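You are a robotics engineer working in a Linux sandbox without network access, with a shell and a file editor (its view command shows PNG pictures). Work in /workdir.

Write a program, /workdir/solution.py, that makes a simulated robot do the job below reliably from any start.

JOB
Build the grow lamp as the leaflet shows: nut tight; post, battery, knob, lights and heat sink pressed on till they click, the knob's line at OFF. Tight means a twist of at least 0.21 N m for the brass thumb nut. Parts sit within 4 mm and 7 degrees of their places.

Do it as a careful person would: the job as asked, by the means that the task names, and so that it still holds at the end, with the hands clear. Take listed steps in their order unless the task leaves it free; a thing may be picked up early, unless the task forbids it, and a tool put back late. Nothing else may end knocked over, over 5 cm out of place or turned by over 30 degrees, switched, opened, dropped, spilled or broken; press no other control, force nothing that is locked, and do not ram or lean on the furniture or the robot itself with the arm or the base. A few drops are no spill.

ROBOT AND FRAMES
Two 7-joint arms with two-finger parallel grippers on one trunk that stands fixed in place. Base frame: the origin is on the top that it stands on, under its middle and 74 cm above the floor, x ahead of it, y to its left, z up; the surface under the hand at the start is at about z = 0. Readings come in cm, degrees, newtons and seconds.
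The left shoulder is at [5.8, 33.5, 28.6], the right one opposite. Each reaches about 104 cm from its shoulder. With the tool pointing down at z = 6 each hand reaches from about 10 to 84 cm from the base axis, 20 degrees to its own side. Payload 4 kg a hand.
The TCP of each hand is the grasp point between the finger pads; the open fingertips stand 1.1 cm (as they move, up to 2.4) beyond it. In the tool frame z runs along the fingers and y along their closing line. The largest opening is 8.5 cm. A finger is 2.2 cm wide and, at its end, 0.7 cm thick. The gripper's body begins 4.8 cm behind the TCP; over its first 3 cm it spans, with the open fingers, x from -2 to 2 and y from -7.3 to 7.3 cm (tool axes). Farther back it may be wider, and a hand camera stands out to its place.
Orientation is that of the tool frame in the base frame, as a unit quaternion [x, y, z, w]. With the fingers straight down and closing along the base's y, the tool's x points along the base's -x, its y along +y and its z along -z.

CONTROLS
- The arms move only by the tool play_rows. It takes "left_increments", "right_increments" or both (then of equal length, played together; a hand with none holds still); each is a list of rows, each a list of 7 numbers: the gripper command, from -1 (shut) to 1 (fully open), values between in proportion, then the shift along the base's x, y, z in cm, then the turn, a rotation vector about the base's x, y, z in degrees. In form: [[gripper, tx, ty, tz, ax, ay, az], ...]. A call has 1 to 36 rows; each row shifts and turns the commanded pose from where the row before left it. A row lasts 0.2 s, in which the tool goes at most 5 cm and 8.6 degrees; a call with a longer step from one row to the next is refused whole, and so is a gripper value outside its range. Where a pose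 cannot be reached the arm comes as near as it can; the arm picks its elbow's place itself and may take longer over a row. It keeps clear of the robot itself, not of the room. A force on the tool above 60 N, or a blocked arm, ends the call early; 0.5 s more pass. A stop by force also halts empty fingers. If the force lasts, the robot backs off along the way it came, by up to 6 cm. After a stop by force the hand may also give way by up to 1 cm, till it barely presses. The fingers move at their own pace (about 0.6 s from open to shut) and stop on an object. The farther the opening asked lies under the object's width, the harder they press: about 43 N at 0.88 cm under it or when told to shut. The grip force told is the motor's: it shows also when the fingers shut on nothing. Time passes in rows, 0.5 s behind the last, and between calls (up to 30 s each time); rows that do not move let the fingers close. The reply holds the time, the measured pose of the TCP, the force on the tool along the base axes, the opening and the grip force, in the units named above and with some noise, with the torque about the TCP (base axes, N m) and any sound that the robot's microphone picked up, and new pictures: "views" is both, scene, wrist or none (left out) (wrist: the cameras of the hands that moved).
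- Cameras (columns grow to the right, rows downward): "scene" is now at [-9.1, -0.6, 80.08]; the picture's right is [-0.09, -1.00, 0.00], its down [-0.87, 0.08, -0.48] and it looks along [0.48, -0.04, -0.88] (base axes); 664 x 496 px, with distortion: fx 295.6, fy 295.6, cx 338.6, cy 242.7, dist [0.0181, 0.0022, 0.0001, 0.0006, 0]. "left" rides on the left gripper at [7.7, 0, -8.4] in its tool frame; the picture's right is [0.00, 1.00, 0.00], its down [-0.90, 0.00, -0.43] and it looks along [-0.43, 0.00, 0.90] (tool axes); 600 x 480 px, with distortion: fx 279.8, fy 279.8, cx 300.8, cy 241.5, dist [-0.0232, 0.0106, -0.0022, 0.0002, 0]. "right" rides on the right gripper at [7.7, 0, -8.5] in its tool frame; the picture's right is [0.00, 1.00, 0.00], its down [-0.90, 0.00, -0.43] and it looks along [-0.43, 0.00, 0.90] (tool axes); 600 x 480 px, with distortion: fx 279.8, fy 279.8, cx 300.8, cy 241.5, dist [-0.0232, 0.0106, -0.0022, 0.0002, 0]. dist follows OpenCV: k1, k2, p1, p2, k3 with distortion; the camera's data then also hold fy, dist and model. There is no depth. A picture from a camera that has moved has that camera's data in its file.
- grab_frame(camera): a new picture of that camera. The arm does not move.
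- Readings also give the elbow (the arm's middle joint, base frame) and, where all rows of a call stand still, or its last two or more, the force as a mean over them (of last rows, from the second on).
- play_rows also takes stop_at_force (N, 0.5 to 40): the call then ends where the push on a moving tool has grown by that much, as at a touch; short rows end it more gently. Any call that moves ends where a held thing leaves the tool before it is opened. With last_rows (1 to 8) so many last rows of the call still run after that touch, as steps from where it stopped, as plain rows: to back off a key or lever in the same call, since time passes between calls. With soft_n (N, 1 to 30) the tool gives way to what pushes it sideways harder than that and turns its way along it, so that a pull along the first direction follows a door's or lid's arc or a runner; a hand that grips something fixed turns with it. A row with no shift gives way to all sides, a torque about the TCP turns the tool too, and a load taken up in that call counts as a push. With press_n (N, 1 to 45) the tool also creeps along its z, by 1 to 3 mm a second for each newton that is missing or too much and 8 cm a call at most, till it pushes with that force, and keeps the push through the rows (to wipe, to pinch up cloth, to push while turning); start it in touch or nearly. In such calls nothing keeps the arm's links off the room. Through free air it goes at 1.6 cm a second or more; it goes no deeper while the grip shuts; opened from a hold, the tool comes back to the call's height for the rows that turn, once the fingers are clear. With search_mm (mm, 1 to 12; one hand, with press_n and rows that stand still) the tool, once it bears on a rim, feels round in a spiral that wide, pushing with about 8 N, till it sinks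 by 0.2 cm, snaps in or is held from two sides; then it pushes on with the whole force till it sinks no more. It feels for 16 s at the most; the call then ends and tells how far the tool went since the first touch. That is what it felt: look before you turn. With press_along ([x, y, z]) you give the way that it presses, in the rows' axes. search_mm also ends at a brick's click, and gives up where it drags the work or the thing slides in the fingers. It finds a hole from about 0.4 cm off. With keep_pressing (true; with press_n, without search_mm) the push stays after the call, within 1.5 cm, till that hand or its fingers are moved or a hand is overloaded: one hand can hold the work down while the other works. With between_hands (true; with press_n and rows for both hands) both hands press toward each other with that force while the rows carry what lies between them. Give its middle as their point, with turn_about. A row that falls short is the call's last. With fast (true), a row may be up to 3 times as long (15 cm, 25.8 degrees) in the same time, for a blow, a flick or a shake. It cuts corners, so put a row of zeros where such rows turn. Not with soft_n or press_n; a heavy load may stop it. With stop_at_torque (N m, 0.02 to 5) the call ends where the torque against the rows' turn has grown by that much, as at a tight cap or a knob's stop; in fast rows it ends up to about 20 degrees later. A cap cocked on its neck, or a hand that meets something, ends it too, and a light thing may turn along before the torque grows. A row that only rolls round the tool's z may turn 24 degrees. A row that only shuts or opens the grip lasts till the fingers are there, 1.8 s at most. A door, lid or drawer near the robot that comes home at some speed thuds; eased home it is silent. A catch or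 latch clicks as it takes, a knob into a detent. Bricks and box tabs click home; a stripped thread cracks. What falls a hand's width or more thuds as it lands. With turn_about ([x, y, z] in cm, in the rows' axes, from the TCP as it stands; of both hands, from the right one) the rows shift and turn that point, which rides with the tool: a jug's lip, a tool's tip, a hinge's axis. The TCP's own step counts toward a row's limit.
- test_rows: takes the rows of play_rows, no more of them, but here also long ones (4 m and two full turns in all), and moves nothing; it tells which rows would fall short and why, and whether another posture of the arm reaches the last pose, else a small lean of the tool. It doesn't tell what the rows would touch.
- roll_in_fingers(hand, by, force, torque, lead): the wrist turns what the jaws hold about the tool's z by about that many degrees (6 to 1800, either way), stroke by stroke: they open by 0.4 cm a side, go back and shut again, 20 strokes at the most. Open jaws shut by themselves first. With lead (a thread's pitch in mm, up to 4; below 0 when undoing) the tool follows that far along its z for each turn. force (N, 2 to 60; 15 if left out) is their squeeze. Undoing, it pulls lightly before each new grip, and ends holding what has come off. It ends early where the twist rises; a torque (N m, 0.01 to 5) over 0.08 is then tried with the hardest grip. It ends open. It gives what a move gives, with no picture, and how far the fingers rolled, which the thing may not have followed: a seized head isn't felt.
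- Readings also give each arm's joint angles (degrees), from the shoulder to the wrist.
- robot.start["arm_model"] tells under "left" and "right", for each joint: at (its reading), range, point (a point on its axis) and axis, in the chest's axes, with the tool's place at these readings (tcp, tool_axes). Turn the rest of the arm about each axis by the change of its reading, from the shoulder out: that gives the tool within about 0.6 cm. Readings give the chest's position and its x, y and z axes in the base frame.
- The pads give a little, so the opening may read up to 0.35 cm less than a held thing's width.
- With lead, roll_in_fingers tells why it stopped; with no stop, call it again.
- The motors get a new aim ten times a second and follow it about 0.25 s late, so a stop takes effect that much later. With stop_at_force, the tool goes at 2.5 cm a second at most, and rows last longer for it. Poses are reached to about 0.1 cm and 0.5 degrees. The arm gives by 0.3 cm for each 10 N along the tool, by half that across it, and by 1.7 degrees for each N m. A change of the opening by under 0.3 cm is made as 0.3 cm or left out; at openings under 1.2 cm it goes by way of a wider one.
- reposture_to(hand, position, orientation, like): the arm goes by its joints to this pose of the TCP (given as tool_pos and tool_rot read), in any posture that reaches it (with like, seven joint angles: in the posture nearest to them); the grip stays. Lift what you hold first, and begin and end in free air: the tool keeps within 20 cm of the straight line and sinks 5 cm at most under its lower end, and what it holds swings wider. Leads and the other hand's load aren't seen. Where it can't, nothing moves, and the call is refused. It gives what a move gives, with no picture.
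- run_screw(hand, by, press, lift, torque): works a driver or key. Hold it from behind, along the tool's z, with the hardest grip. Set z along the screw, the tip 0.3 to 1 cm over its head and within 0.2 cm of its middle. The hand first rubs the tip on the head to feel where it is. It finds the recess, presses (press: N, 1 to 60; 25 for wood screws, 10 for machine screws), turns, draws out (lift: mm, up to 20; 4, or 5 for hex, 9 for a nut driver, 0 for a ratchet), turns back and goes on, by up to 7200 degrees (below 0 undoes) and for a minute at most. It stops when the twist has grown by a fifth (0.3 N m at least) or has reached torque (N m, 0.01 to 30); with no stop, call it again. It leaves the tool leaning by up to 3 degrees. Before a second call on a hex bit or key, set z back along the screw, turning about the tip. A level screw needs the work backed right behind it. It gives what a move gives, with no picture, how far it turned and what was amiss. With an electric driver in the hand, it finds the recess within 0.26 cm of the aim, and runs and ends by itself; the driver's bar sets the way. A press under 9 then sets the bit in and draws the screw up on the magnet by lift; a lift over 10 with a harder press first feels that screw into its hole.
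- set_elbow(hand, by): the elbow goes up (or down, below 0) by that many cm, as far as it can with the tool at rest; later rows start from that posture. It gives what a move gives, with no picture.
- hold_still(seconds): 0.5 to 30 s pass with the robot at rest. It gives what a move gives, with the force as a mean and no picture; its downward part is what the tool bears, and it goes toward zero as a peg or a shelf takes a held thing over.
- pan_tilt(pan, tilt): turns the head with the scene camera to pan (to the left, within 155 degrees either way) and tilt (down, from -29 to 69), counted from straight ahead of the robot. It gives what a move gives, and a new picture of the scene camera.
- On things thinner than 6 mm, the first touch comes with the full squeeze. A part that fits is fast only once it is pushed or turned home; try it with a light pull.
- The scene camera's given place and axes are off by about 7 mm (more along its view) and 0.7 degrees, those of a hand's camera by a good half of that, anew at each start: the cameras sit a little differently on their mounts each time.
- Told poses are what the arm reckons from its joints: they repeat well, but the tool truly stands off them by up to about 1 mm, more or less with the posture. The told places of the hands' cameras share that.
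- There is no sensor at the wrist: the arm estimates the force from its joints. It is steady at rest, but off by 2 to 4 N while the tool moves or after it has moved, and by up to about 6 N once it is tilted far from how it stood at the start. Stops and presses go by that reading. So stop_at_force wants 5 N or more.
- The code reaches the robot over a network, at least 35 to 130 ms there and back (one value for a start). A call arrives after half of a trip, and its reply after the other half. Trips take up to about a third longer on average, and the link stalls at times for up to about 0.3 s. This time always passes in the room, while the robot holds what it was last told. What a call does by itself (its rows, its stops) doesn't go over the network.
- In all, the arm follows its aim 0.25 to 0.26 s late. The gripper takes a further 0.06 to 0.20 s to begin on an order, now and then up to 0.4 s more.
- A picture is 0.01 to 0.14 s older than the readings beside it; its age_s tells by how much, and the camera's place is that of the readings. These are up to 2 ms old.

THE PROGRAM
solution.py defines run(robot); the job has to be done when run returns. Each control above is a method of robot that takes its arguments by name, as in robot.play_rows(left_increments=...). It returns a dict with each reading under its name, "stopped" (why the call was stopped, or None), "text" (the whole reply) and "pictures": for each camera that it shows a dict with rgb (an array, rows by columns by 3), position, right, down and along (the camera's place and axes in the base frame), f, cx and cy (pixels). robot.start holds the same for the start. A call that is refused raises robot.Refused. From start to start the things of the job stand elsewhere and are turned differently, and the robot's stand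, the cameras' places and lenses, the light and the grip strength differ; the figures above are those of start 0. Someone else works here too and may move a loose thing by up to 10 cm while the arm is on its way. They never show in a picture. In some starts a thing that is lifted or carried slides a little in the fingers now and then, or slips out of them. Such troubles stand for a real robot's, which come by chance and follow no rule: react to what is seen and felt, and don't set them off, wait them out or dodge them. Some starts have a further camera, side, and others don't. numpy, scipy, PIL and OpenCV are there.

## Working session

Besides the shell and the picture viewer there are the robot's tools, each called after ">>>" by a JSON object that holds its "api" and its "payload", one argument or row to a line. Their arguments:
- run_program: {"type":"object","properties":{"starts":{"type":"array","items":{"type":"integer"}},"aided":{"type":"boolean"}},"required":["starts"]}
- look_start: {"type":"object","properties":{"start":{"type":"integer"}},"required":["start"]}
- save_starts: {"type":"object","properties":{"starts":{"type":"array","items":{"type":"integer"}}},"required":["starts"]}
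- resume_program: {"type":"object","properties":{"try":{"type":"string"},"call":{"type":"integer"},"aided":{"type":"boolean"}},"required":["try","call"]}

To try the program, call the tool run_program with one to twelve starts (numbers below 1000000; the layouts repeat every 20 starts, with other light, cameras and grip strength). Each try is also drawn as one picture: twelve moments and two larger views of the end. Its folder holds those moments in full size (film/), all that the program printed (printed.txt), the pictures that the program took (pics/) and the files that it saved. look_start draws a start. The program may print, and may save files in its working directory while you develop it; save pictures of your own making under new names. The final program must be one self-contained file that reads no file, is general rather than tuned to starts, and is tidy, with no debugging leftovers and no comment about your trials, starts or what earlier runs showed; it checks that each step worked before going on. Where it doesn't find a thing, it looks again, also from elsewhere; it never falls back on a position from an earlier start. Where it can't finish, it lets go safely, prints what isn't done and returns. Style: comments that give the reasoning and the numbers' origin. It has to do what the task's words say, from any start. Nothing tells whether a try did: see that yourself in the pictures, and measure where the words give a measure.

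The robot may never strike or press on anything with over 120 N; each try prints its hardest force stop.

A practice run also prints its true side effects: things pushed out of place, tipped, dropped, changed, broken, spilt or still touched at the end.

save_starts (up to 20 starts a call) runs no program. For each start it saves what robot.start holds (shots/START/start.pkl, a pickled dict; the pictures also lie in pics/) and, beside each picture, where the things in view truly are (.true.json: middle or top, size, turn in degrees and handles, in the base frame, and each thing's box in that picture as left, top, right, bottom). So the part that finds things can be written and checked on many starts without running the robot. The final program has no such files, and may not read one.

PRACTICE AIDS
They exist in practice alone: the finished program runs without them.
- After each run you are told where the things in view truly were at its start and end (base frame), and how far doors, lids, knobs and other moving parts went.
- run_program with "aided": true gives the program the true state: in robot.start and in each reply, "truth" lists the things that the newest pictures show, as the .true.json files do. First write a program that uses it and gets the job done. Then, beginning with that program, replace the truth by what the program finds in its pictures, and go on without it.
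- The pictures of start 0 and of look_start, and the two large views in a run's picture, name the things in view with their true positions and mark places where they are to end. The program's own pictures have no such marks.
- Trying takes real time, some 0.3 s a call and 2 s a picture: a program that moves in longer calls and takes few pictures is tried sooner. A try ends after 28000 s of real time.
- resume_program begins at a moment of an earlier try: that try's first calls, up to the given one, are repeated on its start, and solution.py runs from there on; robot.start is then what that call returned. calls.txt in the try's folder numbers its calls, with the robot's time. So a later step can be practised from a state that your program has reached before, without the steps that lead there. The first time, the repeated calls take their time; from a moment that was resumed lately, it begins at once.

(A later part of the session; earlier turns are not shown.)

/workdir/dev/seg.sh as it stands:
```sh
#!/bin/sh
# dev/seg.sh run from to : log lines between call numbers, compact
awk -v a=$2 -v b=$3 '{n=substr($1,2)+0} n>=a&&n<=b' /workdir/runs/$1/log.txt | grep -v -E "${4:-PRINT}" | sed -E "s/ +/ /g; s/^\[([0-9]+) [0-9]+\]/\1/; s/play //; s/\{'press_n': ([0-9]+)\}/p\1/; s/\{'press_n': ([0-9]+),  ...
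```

```bash
cd /workdir && dev/seg.sh 015_start7 176 196; echo; dev/seg.sh 015_start4 172 232 "PRINT|head"
```

```text
176 held [20.46 25.16 2.21] y-1.4 t0.0 s0.78 tool [0.04 -0.06 1.96] T[20.5 25.1 2.1] y-85 t1
178 held [36.98 -0.53 20.] y-14.6 t0.4 s0.78 tool [0.04 -0.07 1.96] T[37.0 -0.6 19.9] y-98 t1
178 head 1 ok [28.95 -4.14 14.33] y-133.1 t0.0 s0.74 T[29.2 -4.1 14.4] y-133 t3
180 held [34.04 1.28 19.06] y-14.7 t0.1 s0.82 tool [0.04 -0.06 1.97] T[34.1 1.2 19.0] y-98 t0
180 head 2 ok [29.01 -4.11 14.32] y-132.9 t0.4 s0.76 T[29.2 -4.1 14.4] y-133 t3
180 lined [34.1 1.25 18.84]
182 r p8 [34.17 1.32 19.96] F [1.3 -1.1 7.8] w 2.91
183 r p8 [34.17 1.32 19.96] F [1.3 -1.0 7.8] w 2.91
184 r SEARCH [1.1 -0.31 -0.03] [35.28 1.01 19.93] F [6.5 7.6 3.7] w 2.91
185 r p10 [35.28 1.0 19.93] F [5.7 6.9 9.2] w 2.91
186 MOVE ENDED [35.28 1. 22.23] [34.87 0.37 21.39] [38.9 24. -14.4 94.9 6.7 62. 4.8]
188 held [37.17 -0.25 20.43] y-15.7 t6.8 s0.84 tool [-0.02 -0.08 2.16] T[37.3 -0.2 20.5] y-103 t9
188 head 1 FAIL [28.6 -3.81 14.36] y-134.6 t0.0 s0.16 T[33.7 -3.8 14.4] y-140 t3
188 !! SETBACK in line_up the head is not where it was
190 held [41.15 5.03 2.74] y-15.5 t0.5 s0.81 tool [-0.03 -0.08 2.15] T[41.3 5.0 2.8] y-103 t2
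191 r {}  the force on the tool changed by as much as was asked; the commanded pose now lies on the row's line as far along as the tool got [41.41 5.31 4.79] F [1.5 0.0 0.3] w 2.91
191 MOVE ENDED [41.21 5.19 3.24] [41.41 5.31 4.79] [41.9 50.3 -10.4 80.4 10.3 57.4 5.7]
192 r {}  the force on the tool changed by as much as was asked; the commanded pose now lies on the row's line as far along as the tool got [41.4 5.27 4.79] F [1.9 0.4 0.1] w 2.91
192 MOVE ENDED [41.21 5.19 2.54] [41.4 5.27 4.79] [41.9 50.4 -10.4 80.4 10.3 57.5 5.7]
194 == PLAN nut right direct cost 0.3 slant 0 open 4.8
196 nut 1 ok [41.47 4.93 0.73] y-15.8 t0.0 s0.82 T[41.5 4.9 0.7] y-105 t0

172 r p8 [15.9 1.47 18.32] F [-0.8 -1.9 8.5] w 2.11
173 r p8 [15.89 1.48 18.32] F [-0.2 -2.1 7.7] w 2.11
176 spacer 1 ok [15.78 1.5 16.03] y-65.6 t0.0 s0.75 T[15.9 1.5 16.2] y-156 t2
176 DONE spacer T[15.9 1.5 16.2] y-156 t2 cpu 60 mb 402
176 == PLAN nut right direct cost 0.4 slant 0 open 4.8
178 nut 1 ok [21.85 27.01 1.15] y1.1 t0.0 s0.85 T[22.0 27.0 1.1] y-90 t0
180 nut 1 ok [21.84 27.03 1.21] y0.7 t0.0 s0.91 T[22.0 27.0 1.1] y-90 t0
180 nut 2 ok [21.85 27.05 1.23] y0.4 t0.0 s0.90 T[22.0 27.0 1.1] y-90 t0
183 held [21.78 27.05 2.25] y0.4 t0.2 s0.80 tool [0.03 -0.08 2.03] T[21.9 27.0 2.1] y-90 t0
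184 r {}  the held thing left the tool [15.08 19.27 9.04] F [-0.1 -0.3 -1.8] w 0.0
184 MOVE ENDED [15.51 -2. 22.26] [15.08 19.27 9.04] [76.1 42.7 -6.6 86.3 5.9 50.9 -30.2]
185 !! SETBACK in route it slipped out of the fingers
192 search nut 3 [20.07 22.29 0.94] y0.4 t0.0 s0.73 | [20.08 22.28 1.05] y0.4 t180.0 s0.58 T[20.2 22.3 1.1] y-78 t180
192 == PLAN nut right direct cost 0.4 slant 0 open 4.8
194 nut 1 ok [20.13 22.37 0.88] y0.4 t0.0 s0.78 T[20.2 22.3 1.1] y-78 t180
196 nut 1 ok [20.15 22.36 0.85] y0.5 t0.0 s0.71 T[20.2 22.3 1.1] y-78 t180
196 nut 2 ok [20.12 22.36 0.81] y0.6 t0.0 s0.74 T[20.2 22.3 1.1] y-78 t180
199 held [20.04 22.44 1.76] y0.5 t0.1 s0.69 tool [-0.02 -0.09 2.18] T[20.1 22.4 2.1] y-77 t180
201 held [15.49 -1.89 20.19] y-6.0 t0.0 s0.66 tool [-0.02 -0.09 2.18] T[15.5 -1.9 20.5] y-84 t180
203 held [15.86 1.67 19.22] y-6.0 t0.2 s0.65 tool [-0.02 -0.08 2.18] T[15.9 1.6 19.5] y-83 t180
203 lined [15.92 1.53 19.22]
205 r p8 [15.88 1.56 19.05] F [0.3 -1.0 7.5] w 2.92
206 r p8 [15.89 1.56 19.05] F [0.3 -1.0 7.4] w 2.92
207 roll r {'torque': 0.35} fingers rolled: 840.0 | strokes: 6 [15.89 1.45 19.35] F [1.7 0.0 -0.6] w 4.39
208 roll r {'torque': 0.35} fingers rolled: 720.0 | strokes: 5 [15.93 1.46 19.66] F [-0.2 -1.0 -1.0] w 4.39
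209 roll r {'torque': 0.35} fingers rolled: 360.0 | strokes: 3 | stopped: the grip shut on nothing [15.95 1.44 20.0] F [0.8 -0.4 1.2] w 1.73
210 roll r {'torque': 0.35} fingers rolled: 900.0 | strokes: 6 [15.89 1.41 20.17] F [0.6 -0.2 -0.4] w 2.65
211 roll r {'torque': 0.35} fingers rolled: 0.0 | strokes: 0 | stopped: the jaws are shut and hold nothing [15.81 1.38 20.38] F [0.9 -0.5 0.4] w 0.0
212 roll r {'torque': 0.27} fingers rolled: 0.0 | strokes: 0 | stopped: the jaws are shut and hold nothing [15.81 1.38 20.38] F [0.9 -0.5 0.3] w 0.0
213 roll r {'torque': 0.27} fingers rolled: 0.0 | strokes: 0 | stopped: the jaws are shut and hold nothing [15.81 1.38 20.38] F [0.8 -0.6 0.4] w 0.0
216 nut 1 ok [15.92 1.41 16.99] y-5.8 t0.0 s0.84 T[16.0 1.5 17.3] y-22 t178
216 !! SETBACK in mount it is not fast
216 == PLAN nut right direct cost 0.4 slant 0 open 4.8
218 repo r {} [15.73 1.29 26.99] F [-0.2 -1.0 -0.2] w 4.83
221 nut 1 ok [15.99 1.47 17.01] y-6.0 t0.0 s0.82 T[16.0 1.5 17.3] y-22 t178
223 nut 1 ok [15.99 1.48 17.] y-6.2 t0.1 s0.72 T[16.0 1.5 17.3] y-22 t178
223 nut 2 ok [15.99 1.48 17.] y-6.6 t0.1 s0.79 T[16.0 1.5 17.3] y-22 t178
226 held [16.03 1.48 17.96] y-6.7 t0.5 s0.59 tool [0.03 -0.08 2.1] T[16.0 1.5 18.2] y-22 t178
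228 held [15.68 -1.85 20.26] y22.8 t0.1 s0.62 tool [0.03 -0.08 2.09] T[15.7 -1.9 20.5] y8 t178
230 held [15.91 1.62 19.17] y22.8 t0.4 s0.62 tool [0.03 -0.08 2.09] T[15.9 1.6 19.4] y8 t178
230 lined [15.87 1.52 19.08]
232 r p8 [15.91 1.53 19.08] F [0.2 -3.4 8.2] w 2.92
```

```bash
cd /workdir && wc -l src/*.py dev/hook.py
```

```text
  228 src/10_geometry.py
   43 src/20_shapes.py
  209 src/25_kit.py
  268 src/30_vision.py
  191 src/35_search.py
  188 src/50_arm.py
  102 src/60_scene.py
  136 src/70_plan.py
  438 src/80_job.py
   82 dev/hook.py
 1885 total
```

```bash
cd /workdir && cat src/00* src/10_geometry.py src/20_shapes.py src/25_kit.py 2>/dev/null
```

```text
import itertools
import math
from dataclasses import dataclass, field
from functools import cached_property, lru_cache

import cv2
import numpy as np
from scipy.ndimage import maximum_filter
from scipy.spatial.distance import cdist
from scipy.spatial.transform import Rotation

# ---------------------------------------------------------------- geometry
# Lengths are in cm and angles in degrees.  A pose is a 4 x 4 matrix.

X, Y, Z = np.eye(3)
DOWN = np.diag([-1.0, 1.0, -1.0])       # fingers down, camera towards the robot


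def unit(v):
    return v / (np.linalg.norm(v, axis=-1, keepdims=True) + 1e-12)


def wrap(angle, period=360.0):
    return (angle + period / 2) % period - period / 2


def turn(vector):
    """Rotation matrix of a rotation vector."""
    return cv2.Rodrigues(np.radians(np.asarray(vector, float)))[0]


def turn_of(R):
    return Rotation.from_matrix(R).as_rotvec(degrees=True)


def frame(p=(0, 0, 0), R=np.eye(3)):
    T = np.eye(4)
    T[:3, :3], T[:3, 3] = R, p
    return T


def inverse(T):
    return frame(-T[:3, :3].T @ T[:3, 3], T[:3, :3].T)


def apply(T, points):
    return np.asarray(points, float) @ T[:3, :3].T + T[:3, 3]


def shifted(T, by):
    return frame(T[:3, 3] + by, T[:3, :3])


def nudged(T, step):
    """T after a small shift and turn (six numbers) about its own origin."""
    return frame(T[:3, 3] + step[:3], turn(step[3:]) @ T[:3, :3])


def offset(A, B):
    """The shift and turn (six numbers) that take pose A to pose B."""
    return np.r_[B[:3, 3] - A[:3, 3], turn_of(B[:3, :3] @ A[:3, :3].T)]


def heading(v):
    return math.degrees(math.atan2(v[1], v[0]))


def angle_between(a, b):
    return math.degrees(math.acos(np.clip(unit(a) @ unit(b), -1, 1)))


def turn_onto(a, b):
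    """The least rotation that takes direction a to direction b."""
    return turn(unit(np.cross(a, b)) * angle_between(a, b))


def aim(yaw, lean=0.0):
    """Tool pointing down, turned by yaw and leant about its closing line
    (above 0 the wrist moves to the camera's side)."""
    return turn(yaw * Z) @ turn(-lean * Y) @ DOWN


class Shape:
    """A rigid thing: convex solids, the edges a camera sees, and coloured spots."""

    def __init__(self):
        self.solids, self.hull, self._edges, self._spots = [], [], [], []

    def line(self, a, b, side, other=None, smooth=False):
        """An edge between faces with the normals side and other.  A smooth one
        (a facet border of a round face) shows only where it is the outline."""
        a, b = np.asarray(a, float), np.asarray(b, float)
        length = np.linalg.norm(b - a)
        n = int(length / 0.3) + 1
        rest = np.r_[(b - a) / n, side, side if other is None else other, smooth]
        self._edges += [np.r_[a + (b - a) * (i + 0.5) / n, rest] for i in range(n)]

    @staticmethod
    def outline(at, size, z):
        """Corners of a rectangle (size is a pair) or a circle (size is its radius)."""
        if np.ndim(size):
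            xy = np.array([[1, 1], [-1, 1], [-1, -1], [1, -1]]) * np.asarray(size) / 2
        else:
            a = np.linspace(0, 2 * np.pi, 72 if size > 2 else 32, endpoint=False)
            xy = size * np.c_[np.cos(a), np.sin(a)]
        return np.c_[xy + at, np.full(len(xy), z)]

    def mark(self, at, size, z, up=1):
        """The rim of a hole or a label on a level face."""
        ring = self.outline(at, size, z)
        for a, b in zip(ring, np.roll(ring, -1, 0)):
            self.line(a, b, up * Z)
        return self

    def rounding(self, size, z, radius):
        """The outline of a box's rounded top edges."""
        for t in np.radians([0, 22.5, 45, 67.5, 90]):
            ring = self.outline((0, 0), np.subtract(size, 2 * radius * (1 - math.sin(t))),
                                z - radius * (1 - math.cos(t)))
            for a, b in zip(ring, np.roll(ring, -1, 0)):
                out = unit(np.cross(b - a, Z))
                self.line(a, b, *(math.sin(t + d) * out + math.cos(t + d) * Z
                                  for d in (-np.pi / 16, np.pi / 16)), smooth=True)
        return self

    def prism(self, at, size, z0, z1, top=None, edges='bst', paint=None, pose=np.eye(4)):
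        """A box or a cone; edges picks its bottom, side and top edges."""
        low = apply(pose, self.outline(at, size, z0))
        high = apply(pose, self.outline(at, size if top is None else top, z1))
        up, n = pose[:3, 2], len(low)
        sides = unit(np.cross(np.roll(low, -1, 0) - low, high - low))
        for i in range(n if edges else 0):
            j = (i + 1) % n
            if 'b' in edges:
                self.line(low[i], low[j], sides[i], -up)
            if 't' in edges:
                self.line(high[i], high[j], sides[i], up)
            if 's' in edges:
                self.line(low[i], high[i], sides[i], sides[i - 1], smooth=n > 4)
        some = slice(None, None, max(1, n // 16))
        normals = np.vstack([sides[some], up, -up])
        anchors = np.vstack([low[some], high[0], low[0]])
        self.solids.append((normals, (normals * anchors).sum(1)))
        self.hull.append((low[some], high[some]))
        if paint:
            for i in range(0, n, max(1, n // 8)):
                j = (i + 1) % n
                self.spot((low[i] + low[j] + high[i] + high[j]) / 4, paint, sides[i])
        return self

    def spot(self, p, colour, normal=Z):
        self._spots.append((np.asarray(p, float), np.asarray(normal, float), colour))
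        return self

    def spots_round(self, radius, z, colour, up=1):
        for p in self.outline((0, 0), radius, z)[::4 if radius <= 2 else 9]:
            self.spot(p, colour, up * Z)
        return self

    @cached_property
    def edges(self):
        e = np.array(self._edges)
        return e[:, 0:3], e[:, 3:6], e[:, 6:9], e[:, 9:12], e[:, 12] > 0

    @cached_property
    def spots(self):
        return tuple(np.array(column) for column in zip(*self._spots))

    @cached_property
    def corners(self):
        return np.vstack([np.vstack(pair) for pair in self.hull])

    @cached_property
    def middle(self):
        return (self.corners.min(0) + self.corners.max(0)) / 2

    @cached_property
    def radius(self):
        return np.linalg.norm(self.corners - self.middle, axis=1).max()

    @cached_property
    def skin(self):
        """Points along the solids' edges, a centimetre apart at most."""
        points = []
        for low, high in self.hull:
            for a, b in zip(np.vstack([low, high, low]),
                            np.vstack([np.roll(low, 1, 0), np.roll(high, 1, 0), high])):
                points.append(np.linspace(a, b, int(np.linalg.norm(b - a)) + 2))
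        points = np.vstack(points)
        return points[np.unique(np.round(points / 0.35), axis=0, return_index=True)[1]]

    def gaps(self, points):
        """How far each point is outside each solid (at least), below 0 inside."""
        return np.array([(points @ n.T - d).max(1) for n, d in self.solids])

    def way_out(self, points, way, margin=0.0):
        """How far each point must go that way to be past the shape, grown by margin."""
        need = np.zeros(len(points))
        for n, d in self.solids:
            slope = n @ way
            slope[np.abs(slope) < 1e-6] = 1e-6
            cross = (d + margin - points @ n.T) / slope
            enter, leave = cross[:, slope < 0].max(1), cross[:, slope > 0].min(1)
            need = np.maximum(need, np.where(enter < leave, leave, 0))
        return need

    def hides(self, points, eye, margin=-0.02):
        """Which points the solids, grown by margin, hide from the eye."""
        hidden = np.zeros(len(points), bool)
        rays = unit(points - eye)
        if not (np.linalg.norm(np.cross(rays, self.middle - eye), axis=1) < self.radius + 0.5).any():
            return hidden
        for n, d in self.solids:
            here, there = points @ n.T - d - margin, eye @ n.T - d - margin
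            cross = here / (here - there + 1e-12)
            enter = np.where(here > 0, np.where(there > 0, 2, cross), 0).max(1)
            leave = np.where((here <= 0) & (there > 0), cross, 1).min(1)
            hidden |= enter < leave
        return hidden


def facing(edges, eye):
    """Which edge samples show from the eye (or from each of many eyes)."""
    P, _, A, B, smooth = edges
    a = eye @ A.T > (P * A).sum(1)
    b = eye @ B.T > (P * B).sum(1)
    return np.where(smooth, a ^ b, a | b)


# ---------------------------------------------------------------- the hand

def knuckle(width):
    """(y, z) of a finger's outer pivot: its 5.75 cm link swings about (1.32, -7.75)."""
    sine = (min(width, 8.5) / 2 - 0.55) / 5.75
    return 1.32 + 5.75 * sine, -7.75 + 5.75 * math.sqrt(1 - sine * sine)


def fingertip(width):
    """How far the fingertips stand beyond the TCP: 1.1 cm open, 2.4 cm shut."""
    return knuckle(width)[1] + 4.45


def bar(shape, a, b, breadth, thickness):
    """Adds a link from a to b, both (y, z) in the tool frame."""
    a, b = np.r_[0, a], np.r_[0, b]
    w = unit(b - a)
    shape.prism((0, 0), (breadth, thickness), -0.4, np.linalg.norm(b - a) + 0.4, edges='',
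                pose=frame(a, np.c_[X, np.cross(w, X), w]))


@lru_cache(maxsize=None)
def gripper(width, whole=False):
    """The hand at an opening, measured in pictures that the other hand took of it:
    what its own camera sees of it, or the whole with cameras and wrist, a little large."""
    shape, tip = Shape(), fingertip(width)
    y, z = knuckle(width)
    swing = math.asin((y - 1.32) / 5.75) - math.asin(3.7 / 5.75)
    crank = (3.06 + 3.17 * math.cos(swing + 0.12), -8.35 - 3.17 * math.sin(swing + 0.12))
    for s in (1, -1):
        shape.prism((0, s * (width / 2 + 0.37)), (2.2, 0.74), tip - 3.8, tip, edges='')
        shape.prism((0, s * (width / 2 + 0.95)), (1.5, 0.6), tip - 3.8, tip - 0.7, edges='')
        bar(shape, (s * 1.32, -7.75), (s * y, z), 3.9, 1.2)
        bar(shape, (s * y, z + 0.2), (s * (y + 1.8), z - 0.65), 2.7, 1.2)
        bar(shape, (s * (y + 1.8), z - 0.65), (s * crank[0], crank[1]), 2.7, 1.2)
    shape.prism((0, 0), (6.0, 8.4), -10.0, -6.5, top=(3.0, 4.0), edges='')
    shape.prism((0, 0), 4.1, -13.0, -10.0, edges='')
    if whole:
        shape.prism((6.9, 0), (7.8, 5.4), -12.5, -7.4, edges='')
        shape.prism((2.3, 0), (14.0, 10.4), -17.0, -12.5, edges='')
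        shape.prism((0, 0), (10.0, 10.0), -36.0, -17.0, edges='')
    return shape


# ---------------------------------------------------------------- the kit
# Sizes were measured in close-up pictures.  Each thing's origin is at its bottom,
# and in the finished lamp all of them have the foot's heading.

DECK = 1.2                  # the foot's top
SOCKET, RING, BAY, PIN = (-8.51, 2.62), (1.51, 2.2), (-7.47, -4.19), (8.47, -4.15)
HOLES = {'red': 6.2, 'blue': 10.0, 'white': 13.8}       # along the head, as its labels say
HEAD_TOP = 1.38
TRAY_FLOOR = 0.4
STANDS = {'post': (5.5, 2.0), 'spacer': (-6.0, -8.0)}       # holder and peg on the yellow tray
O = (0, 0)


def foot_shape():
    s = Shape().prism(O, (22.7, 13.7), 0, DECK, edges='').rounding((23, 14), DECK, 0.3)
    s.prism(SOCKET, (3.09, 3.09), DECK, 4.6).mark(SOCKET, (2.27, 2.27), 4.6)
    s.prism(RING, 3.69, DECK, 1.5, edges='bt').mark(RING, 3.46, 1.5)
    s.prism(BAY, (5.52, 3.33), DECK, 2.0).mark(BAY, (5.16, 2.97), 2.0)
    s.prism(PIN, 0.27, DECK, 2.2, edges='st')
    for x, y in itertools.product((-10, -4, 6, 10), (-1.2, 2, 6)):
        s.spot((x, y, DECK), 'olive')
    return s


def tray_shape(colour):
    s = Shape().prism(O, (24, 28), 0, TRAY_FLOOR, edges='')
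    for k, (length, out) in enumerate(((25, 14.5), (29, 12.5)) * 2):
        side = frame(R=turn(90 * k * Z))
        s.prism((0, out - 0.35), (length - 1, 0.7), 0, 1.45, edges='', pose=side)
        s.line(*apply(side, [(x, out, 1.35) for x in (2 - length / 2, length / 2 - 2)]), Z)
        for x in (-0.4, -0.15, 0.15, 0.4):
            s.spot(apply(side, (x * length, out - 1.8, TRAY_FLOOR)), colour)
    return s


def yellow_tray_shape():
    """With the post's holder and the spacer's peg."""
    s = tray_shape('yellow').prism(STANDS['post'], (3.3, 3.3), TRAY_FLOOR, 3.4, paint='wood')
    return s.prism(STANDS['spacer'], 0.33, TRAY_FLOOR, 1.4, edges='t')


def grey_tray_shape():
    """With three wooden rings for the lights."""
    s = tray_shape('grey')
    for x in (-6.5, 0, 6.5):
        s.prism((x, -8.5), 1.6, TRAY_FLOOR, 1.44, paint='wood')
    return s


def leaflet_shape():
    """An A3 sheet on a stand, leaning back from its lower edge."""
    board = frame(R=turn(-27 * X))
    s = Shape().prism((0, 0.15), (42, 0.3), 0, 29.7, pose=board)
    for x, z in itertools.product((-20.3, 20.3), (4, 9, 14)):
        s.spot(apply(board, (x, 0, z)), 'paper', -board[:3, 1])
    for x in np.linspace(-20, 20, 9):       # the bare table just before it tells its depth
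        s.spot(apply(board, (x, 0, 0.5)), 'paper', -board[:3, 1]).spot((x, -1.2, 0), 'wood')
    return s.spot((-22.5, 1, 0), 'wood').spot((22.5, 1, 0), 'wood')


def head_shape():
    s = Shape().prism(O, (2.7, 2.7), 0, 2.0).mark(O, (1.22, 1.22), 2.0).mark(O, (1.22, 1.22), 0, -1)
    s.prism((2.55, 0), (2.4, 1.75), 0, 1.72, edges='t')
    s.prism((10, 0), (12.4, 4.8), 0, HEAD_TOP)
    for x in HOLES.values():
        s.mark((x, 0), 0.95, HEAD_TOP).mark((x, 0), 0.95, 0, -1)
        s.spot((x, 1.7, HEAD_TOP), 'white').spot((x, 1.7, 0), 'white', -Z).spot((x, -1.7, 0), 'white', -Z)
    for x, colour in ((HOLES['red'], 'line'), (HOLES['blue'], 'label')):
        s.mark((x, -1.86), (3.18, 1.13), HEAD_TOP)
        s.spot((x - 1.2, -1.86, HEAD_TOP), colour).spot((x + 1.2, -1.86, HEAD_TOP), colour)
    for x in (4.33, 15.67):
        s.prism((x, 0), (0.3, 3.73), HEAD_TOP, 1.87, edges='t')
    return s.spot((2.5, 0, 1.72), 'white').spot((2.5, 0, 0), 'white', -Z)


def sink_shape():
    """A hollow lid with eight fins; of the inner ones only the ends show well."""
    s = Shape().prism(O, (12.3, 4.7), 0, 1.6, edges='bs', paint='black').mark(O, (11.8, 4.2), 0, -1)
    fins = np.linspace(-2.25, 2.25, 8)
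    for y in fins[[0, -1]]:
        s.prism((0, y), (12.3, 0.2), 1.6, 2.4, edges='st')
    for x in (-6.15, 6.15):
        for a, b in zip(fins, fins[1:]):
            s.line((x, a + 0.1, 1.6), (x, b - 0.1, 1.6), Z, x * X)
        for y in fins[1:-1]:
            s.line((x, y - 0.1, 2.4), (x, y + 0.1, 2.4), Z, x * X)
            for side in (-0.1, 0.1):
                s.line((x, y + side, 1.6), (x, y + side, 2.4), side * Y, x * X)
    for x, y in itertools.product((-5.3, -2, 2, 5.3), (-1.3, 1.3)):
        s.spot((x, y, 2.0), 'black').spot((x, y, 0), 'black', -Z)
    return s


def post_shape():
    s = Shape().prism(O, (1.8, 1.8), 0, 12.0, edges='bs').prism(O, (2.7, 2.7), 12.0, 12.5)
    s.prism(O, (1.2, 1.2), 12.5, 14.35).prism(O, 0.35, 14.35, 16.6, edges='st')
    return s


def battery_shape():
    s = Shape().prism(O, (5.0, 2.8), 0, 2.8)
    for x, y in itertools.product((-2.15, 2.15), (-1, 1)):
        s.spot((x, y * 0.8, 2.8), 'green').spot((x, y * 0.8, 0), 'green', -Z).spot((x, y * 1.4, 1.4), 'green', y * Y)
    return s.spot((2.5, 0, 1.4), 'green', X).spot((-2.5, 0, 1.4), 'green', -X)


def knob_shape():
    s = Shape().prism(O, 1.4, 0, 1.6, paint='shaded').prism(O, 1.4, 1.6, 1.8, 1.28, edges='t')
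    s.mark((0, 0.65), (0.2, 1.1), 1.8)
    for x, y in ((-0.75, 0), (0.75, 0), (0, -0.75)):
        s.spot((x, y, 1.8), 'white').spot((x, y, 0), 'white', -Z)
    return s


def washer_shape(radius, bore, z0, z1, colour):
    s = Shape().prism(O, radius, z0, z1, paint=colour).mark(O, bore, z1)
    return s.spots_round((radius + bore) / 2, z1, colour).spots_round((radius + bore) / 2, z0, colour, -1)


def nut_shape():
    return washer_shape(1.5, 0.42, 0.4, 1.4, 'brass').prism(O, 0.85, 0, 0.4, edges='bs').mark(O, 0.42, 0, -1)


def saucer_shape():
    s = Shape().prism(O, 3.12, 0, 2.0, 3.9, paint='clay').mark(O, 3.47, 2.0)
    return s.spots_round(2.1, 2.0, 'clay').spots_round(2.1, 0, 'clay', -1)


def light_shape(colour):
    s = Shape().prism(O, 1.3, 1.07, 2.2, paint='shaded' if colour == 'white' else colour)
    s.prism(O, 0.87, 0, 1.07, edges='bs', paint='cream')
    return s.spots_round(0.7, 2.2, colour).spot((0, 0, 2.2), colour).spots_round(0.4, 0, 'cream', -1)


UPRIGHT, UPSIDE_DOWN, ON_SIDE = (0, 0, 0), (180, 0, 0), (90, 0, 0)


@dataclass(eq=False)
class Kind:
    """What is known of a thing before it is seen."""
    shape: Shape
    period: float               # the turn about its z after which it is the same; 0 if round
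    colour: str = None          # a colour that always shows near its middle
    rests: tuple = (UPRIGHT,)   # the ways that it can lie


ANY_WAY = (UPRIGHT, UPSIDE_DOWN, ON_SIDE)
KINDS = {
    'foot': Kind(foot_shape(), 360),
    'yellow tray': Kind(yellow_tray_shape(), 360),
    'grey tray': Kind(grey_tray_shape(), 360),
    'leaflet': Kind(leaflet_shape(), 360),
    'saucer': Kind(saucer_shape(), 0, 'clay', (UPRIGHT, UPSIDE_DOWN)),
    'battery': Kind(battery_shape(), 180, 'green', (UPRIGHT, ON_SIDE, (0, 90, 0))),
    'knob': Kind(knob_shape(), 0, 'white', ANY_WAY),
    'post': Kind(post_shape(), 90, None, (UPRIGHT, (88, 0, 0))),
    'head': Kind(head_shape(), 360, 'white', ANY_WAY + ((-90, 0, 0),)),
    'spacer': Kind(washer_shape(1.1, 0.65, 0, 0.8, 'dark'), 0, 'dark', (UPRIGHT, ON_SIDE)),
    'nut': Kind(nut_shape(), 0, 'brass', ANY_WAY),
    **{colour + ' light': Kind(light_shape(colour), 0, colour, ANY_WAY) for colour in HOLES},
    'heat sink': Kind(sink_shape(), 180, 'black', ANY_WAY),
}


@dataclass(eq=False)
class Hold:
    """A way to take a part: across width, with the pads on the band from low to high."""
    width: float
    low: float
    high: float
    yaws: tuple = tuple(range(0, 360, 15))      # of the tool about the part's z
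    x: float = 0.0
    cost: float = 0.0

    @property
    def middle(self):
        return np.array([self.x, 0, (self.low + self.high) / 2])


@dataclass(eq=False)
class Step:
    """One step of the leaflet."""
    part: str
    on: str             # what carries it
    seat: tuple         # where its origin ends, in that thing's frame
    entry: float        # how far above that it first meets anything
    proud: float        # how far above that it comes to rest under a light push
    holds: tuple
    period: int = 0     # it may be seated at any multiple of this turn; 0 at any turn
    clicks: bool = True


ACROSS, ALONG = (0, 180), (90, 270)
STEPS = (
    Step('saucer', 'foot', (*RING, DECK), 0.3, 0, (Hold(7.8, 0.7, 2.0),), clicks=False),
    Step('battery', 'foot', (*BAY, DECK), 0.8, 0.15,
         (Hold(2.8, 1.1, 2.8, ACROSS), Hold(5.0, 1.1, 2.8, ALONG, cost=0.5)), 180),
    Step('knob', 'foot', (*PIN, DECK), 1.0, 0.25, (Hold(2.8, 0.35, 1.6),), 360),
    Step('post', 'foot', (*SOCKET, DECK), 3.4, 0.15,
         (Hold(1.2, 12.6, 14.35, ACROSS + ALONG), Hold(1.8, 8.5, 11.0, ACROSS + ALONG, cost=2)), 90),
    Step('head', 'post', (0, 0, 12.5), 4.1, 0,
         (Hold(2.7, 0.35, 2.0, ACROSS), Hold(4.8, 0.2, 1.38, ACROSS, 7.4, 1.5)), 360, clicks=False),
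    Step('spacer', 'head', (0, 0, 2.0), 2.1, 0, (Hold(2.2, 0.15, 0.8),), clicks=False),
    Step('nut', 'head', (0, 0, 2.8), 1.3, 0.8, (Hold(3.0, 0.4, 1.4),), clicks=False),
    *(Step(colour + ' light', 'head', (x, 0, 0.33), 1.05, 0.4, (Hold(2.6, 1.2, 2.2),)) for colour, x in HOLES.items()),
    Step('heat sink', 'head', (10, 0, HEAD_TOP), 1.15, 0.15, (Hold(4.7, 0.5, 2.4, ACROSS),), 180),
)
```

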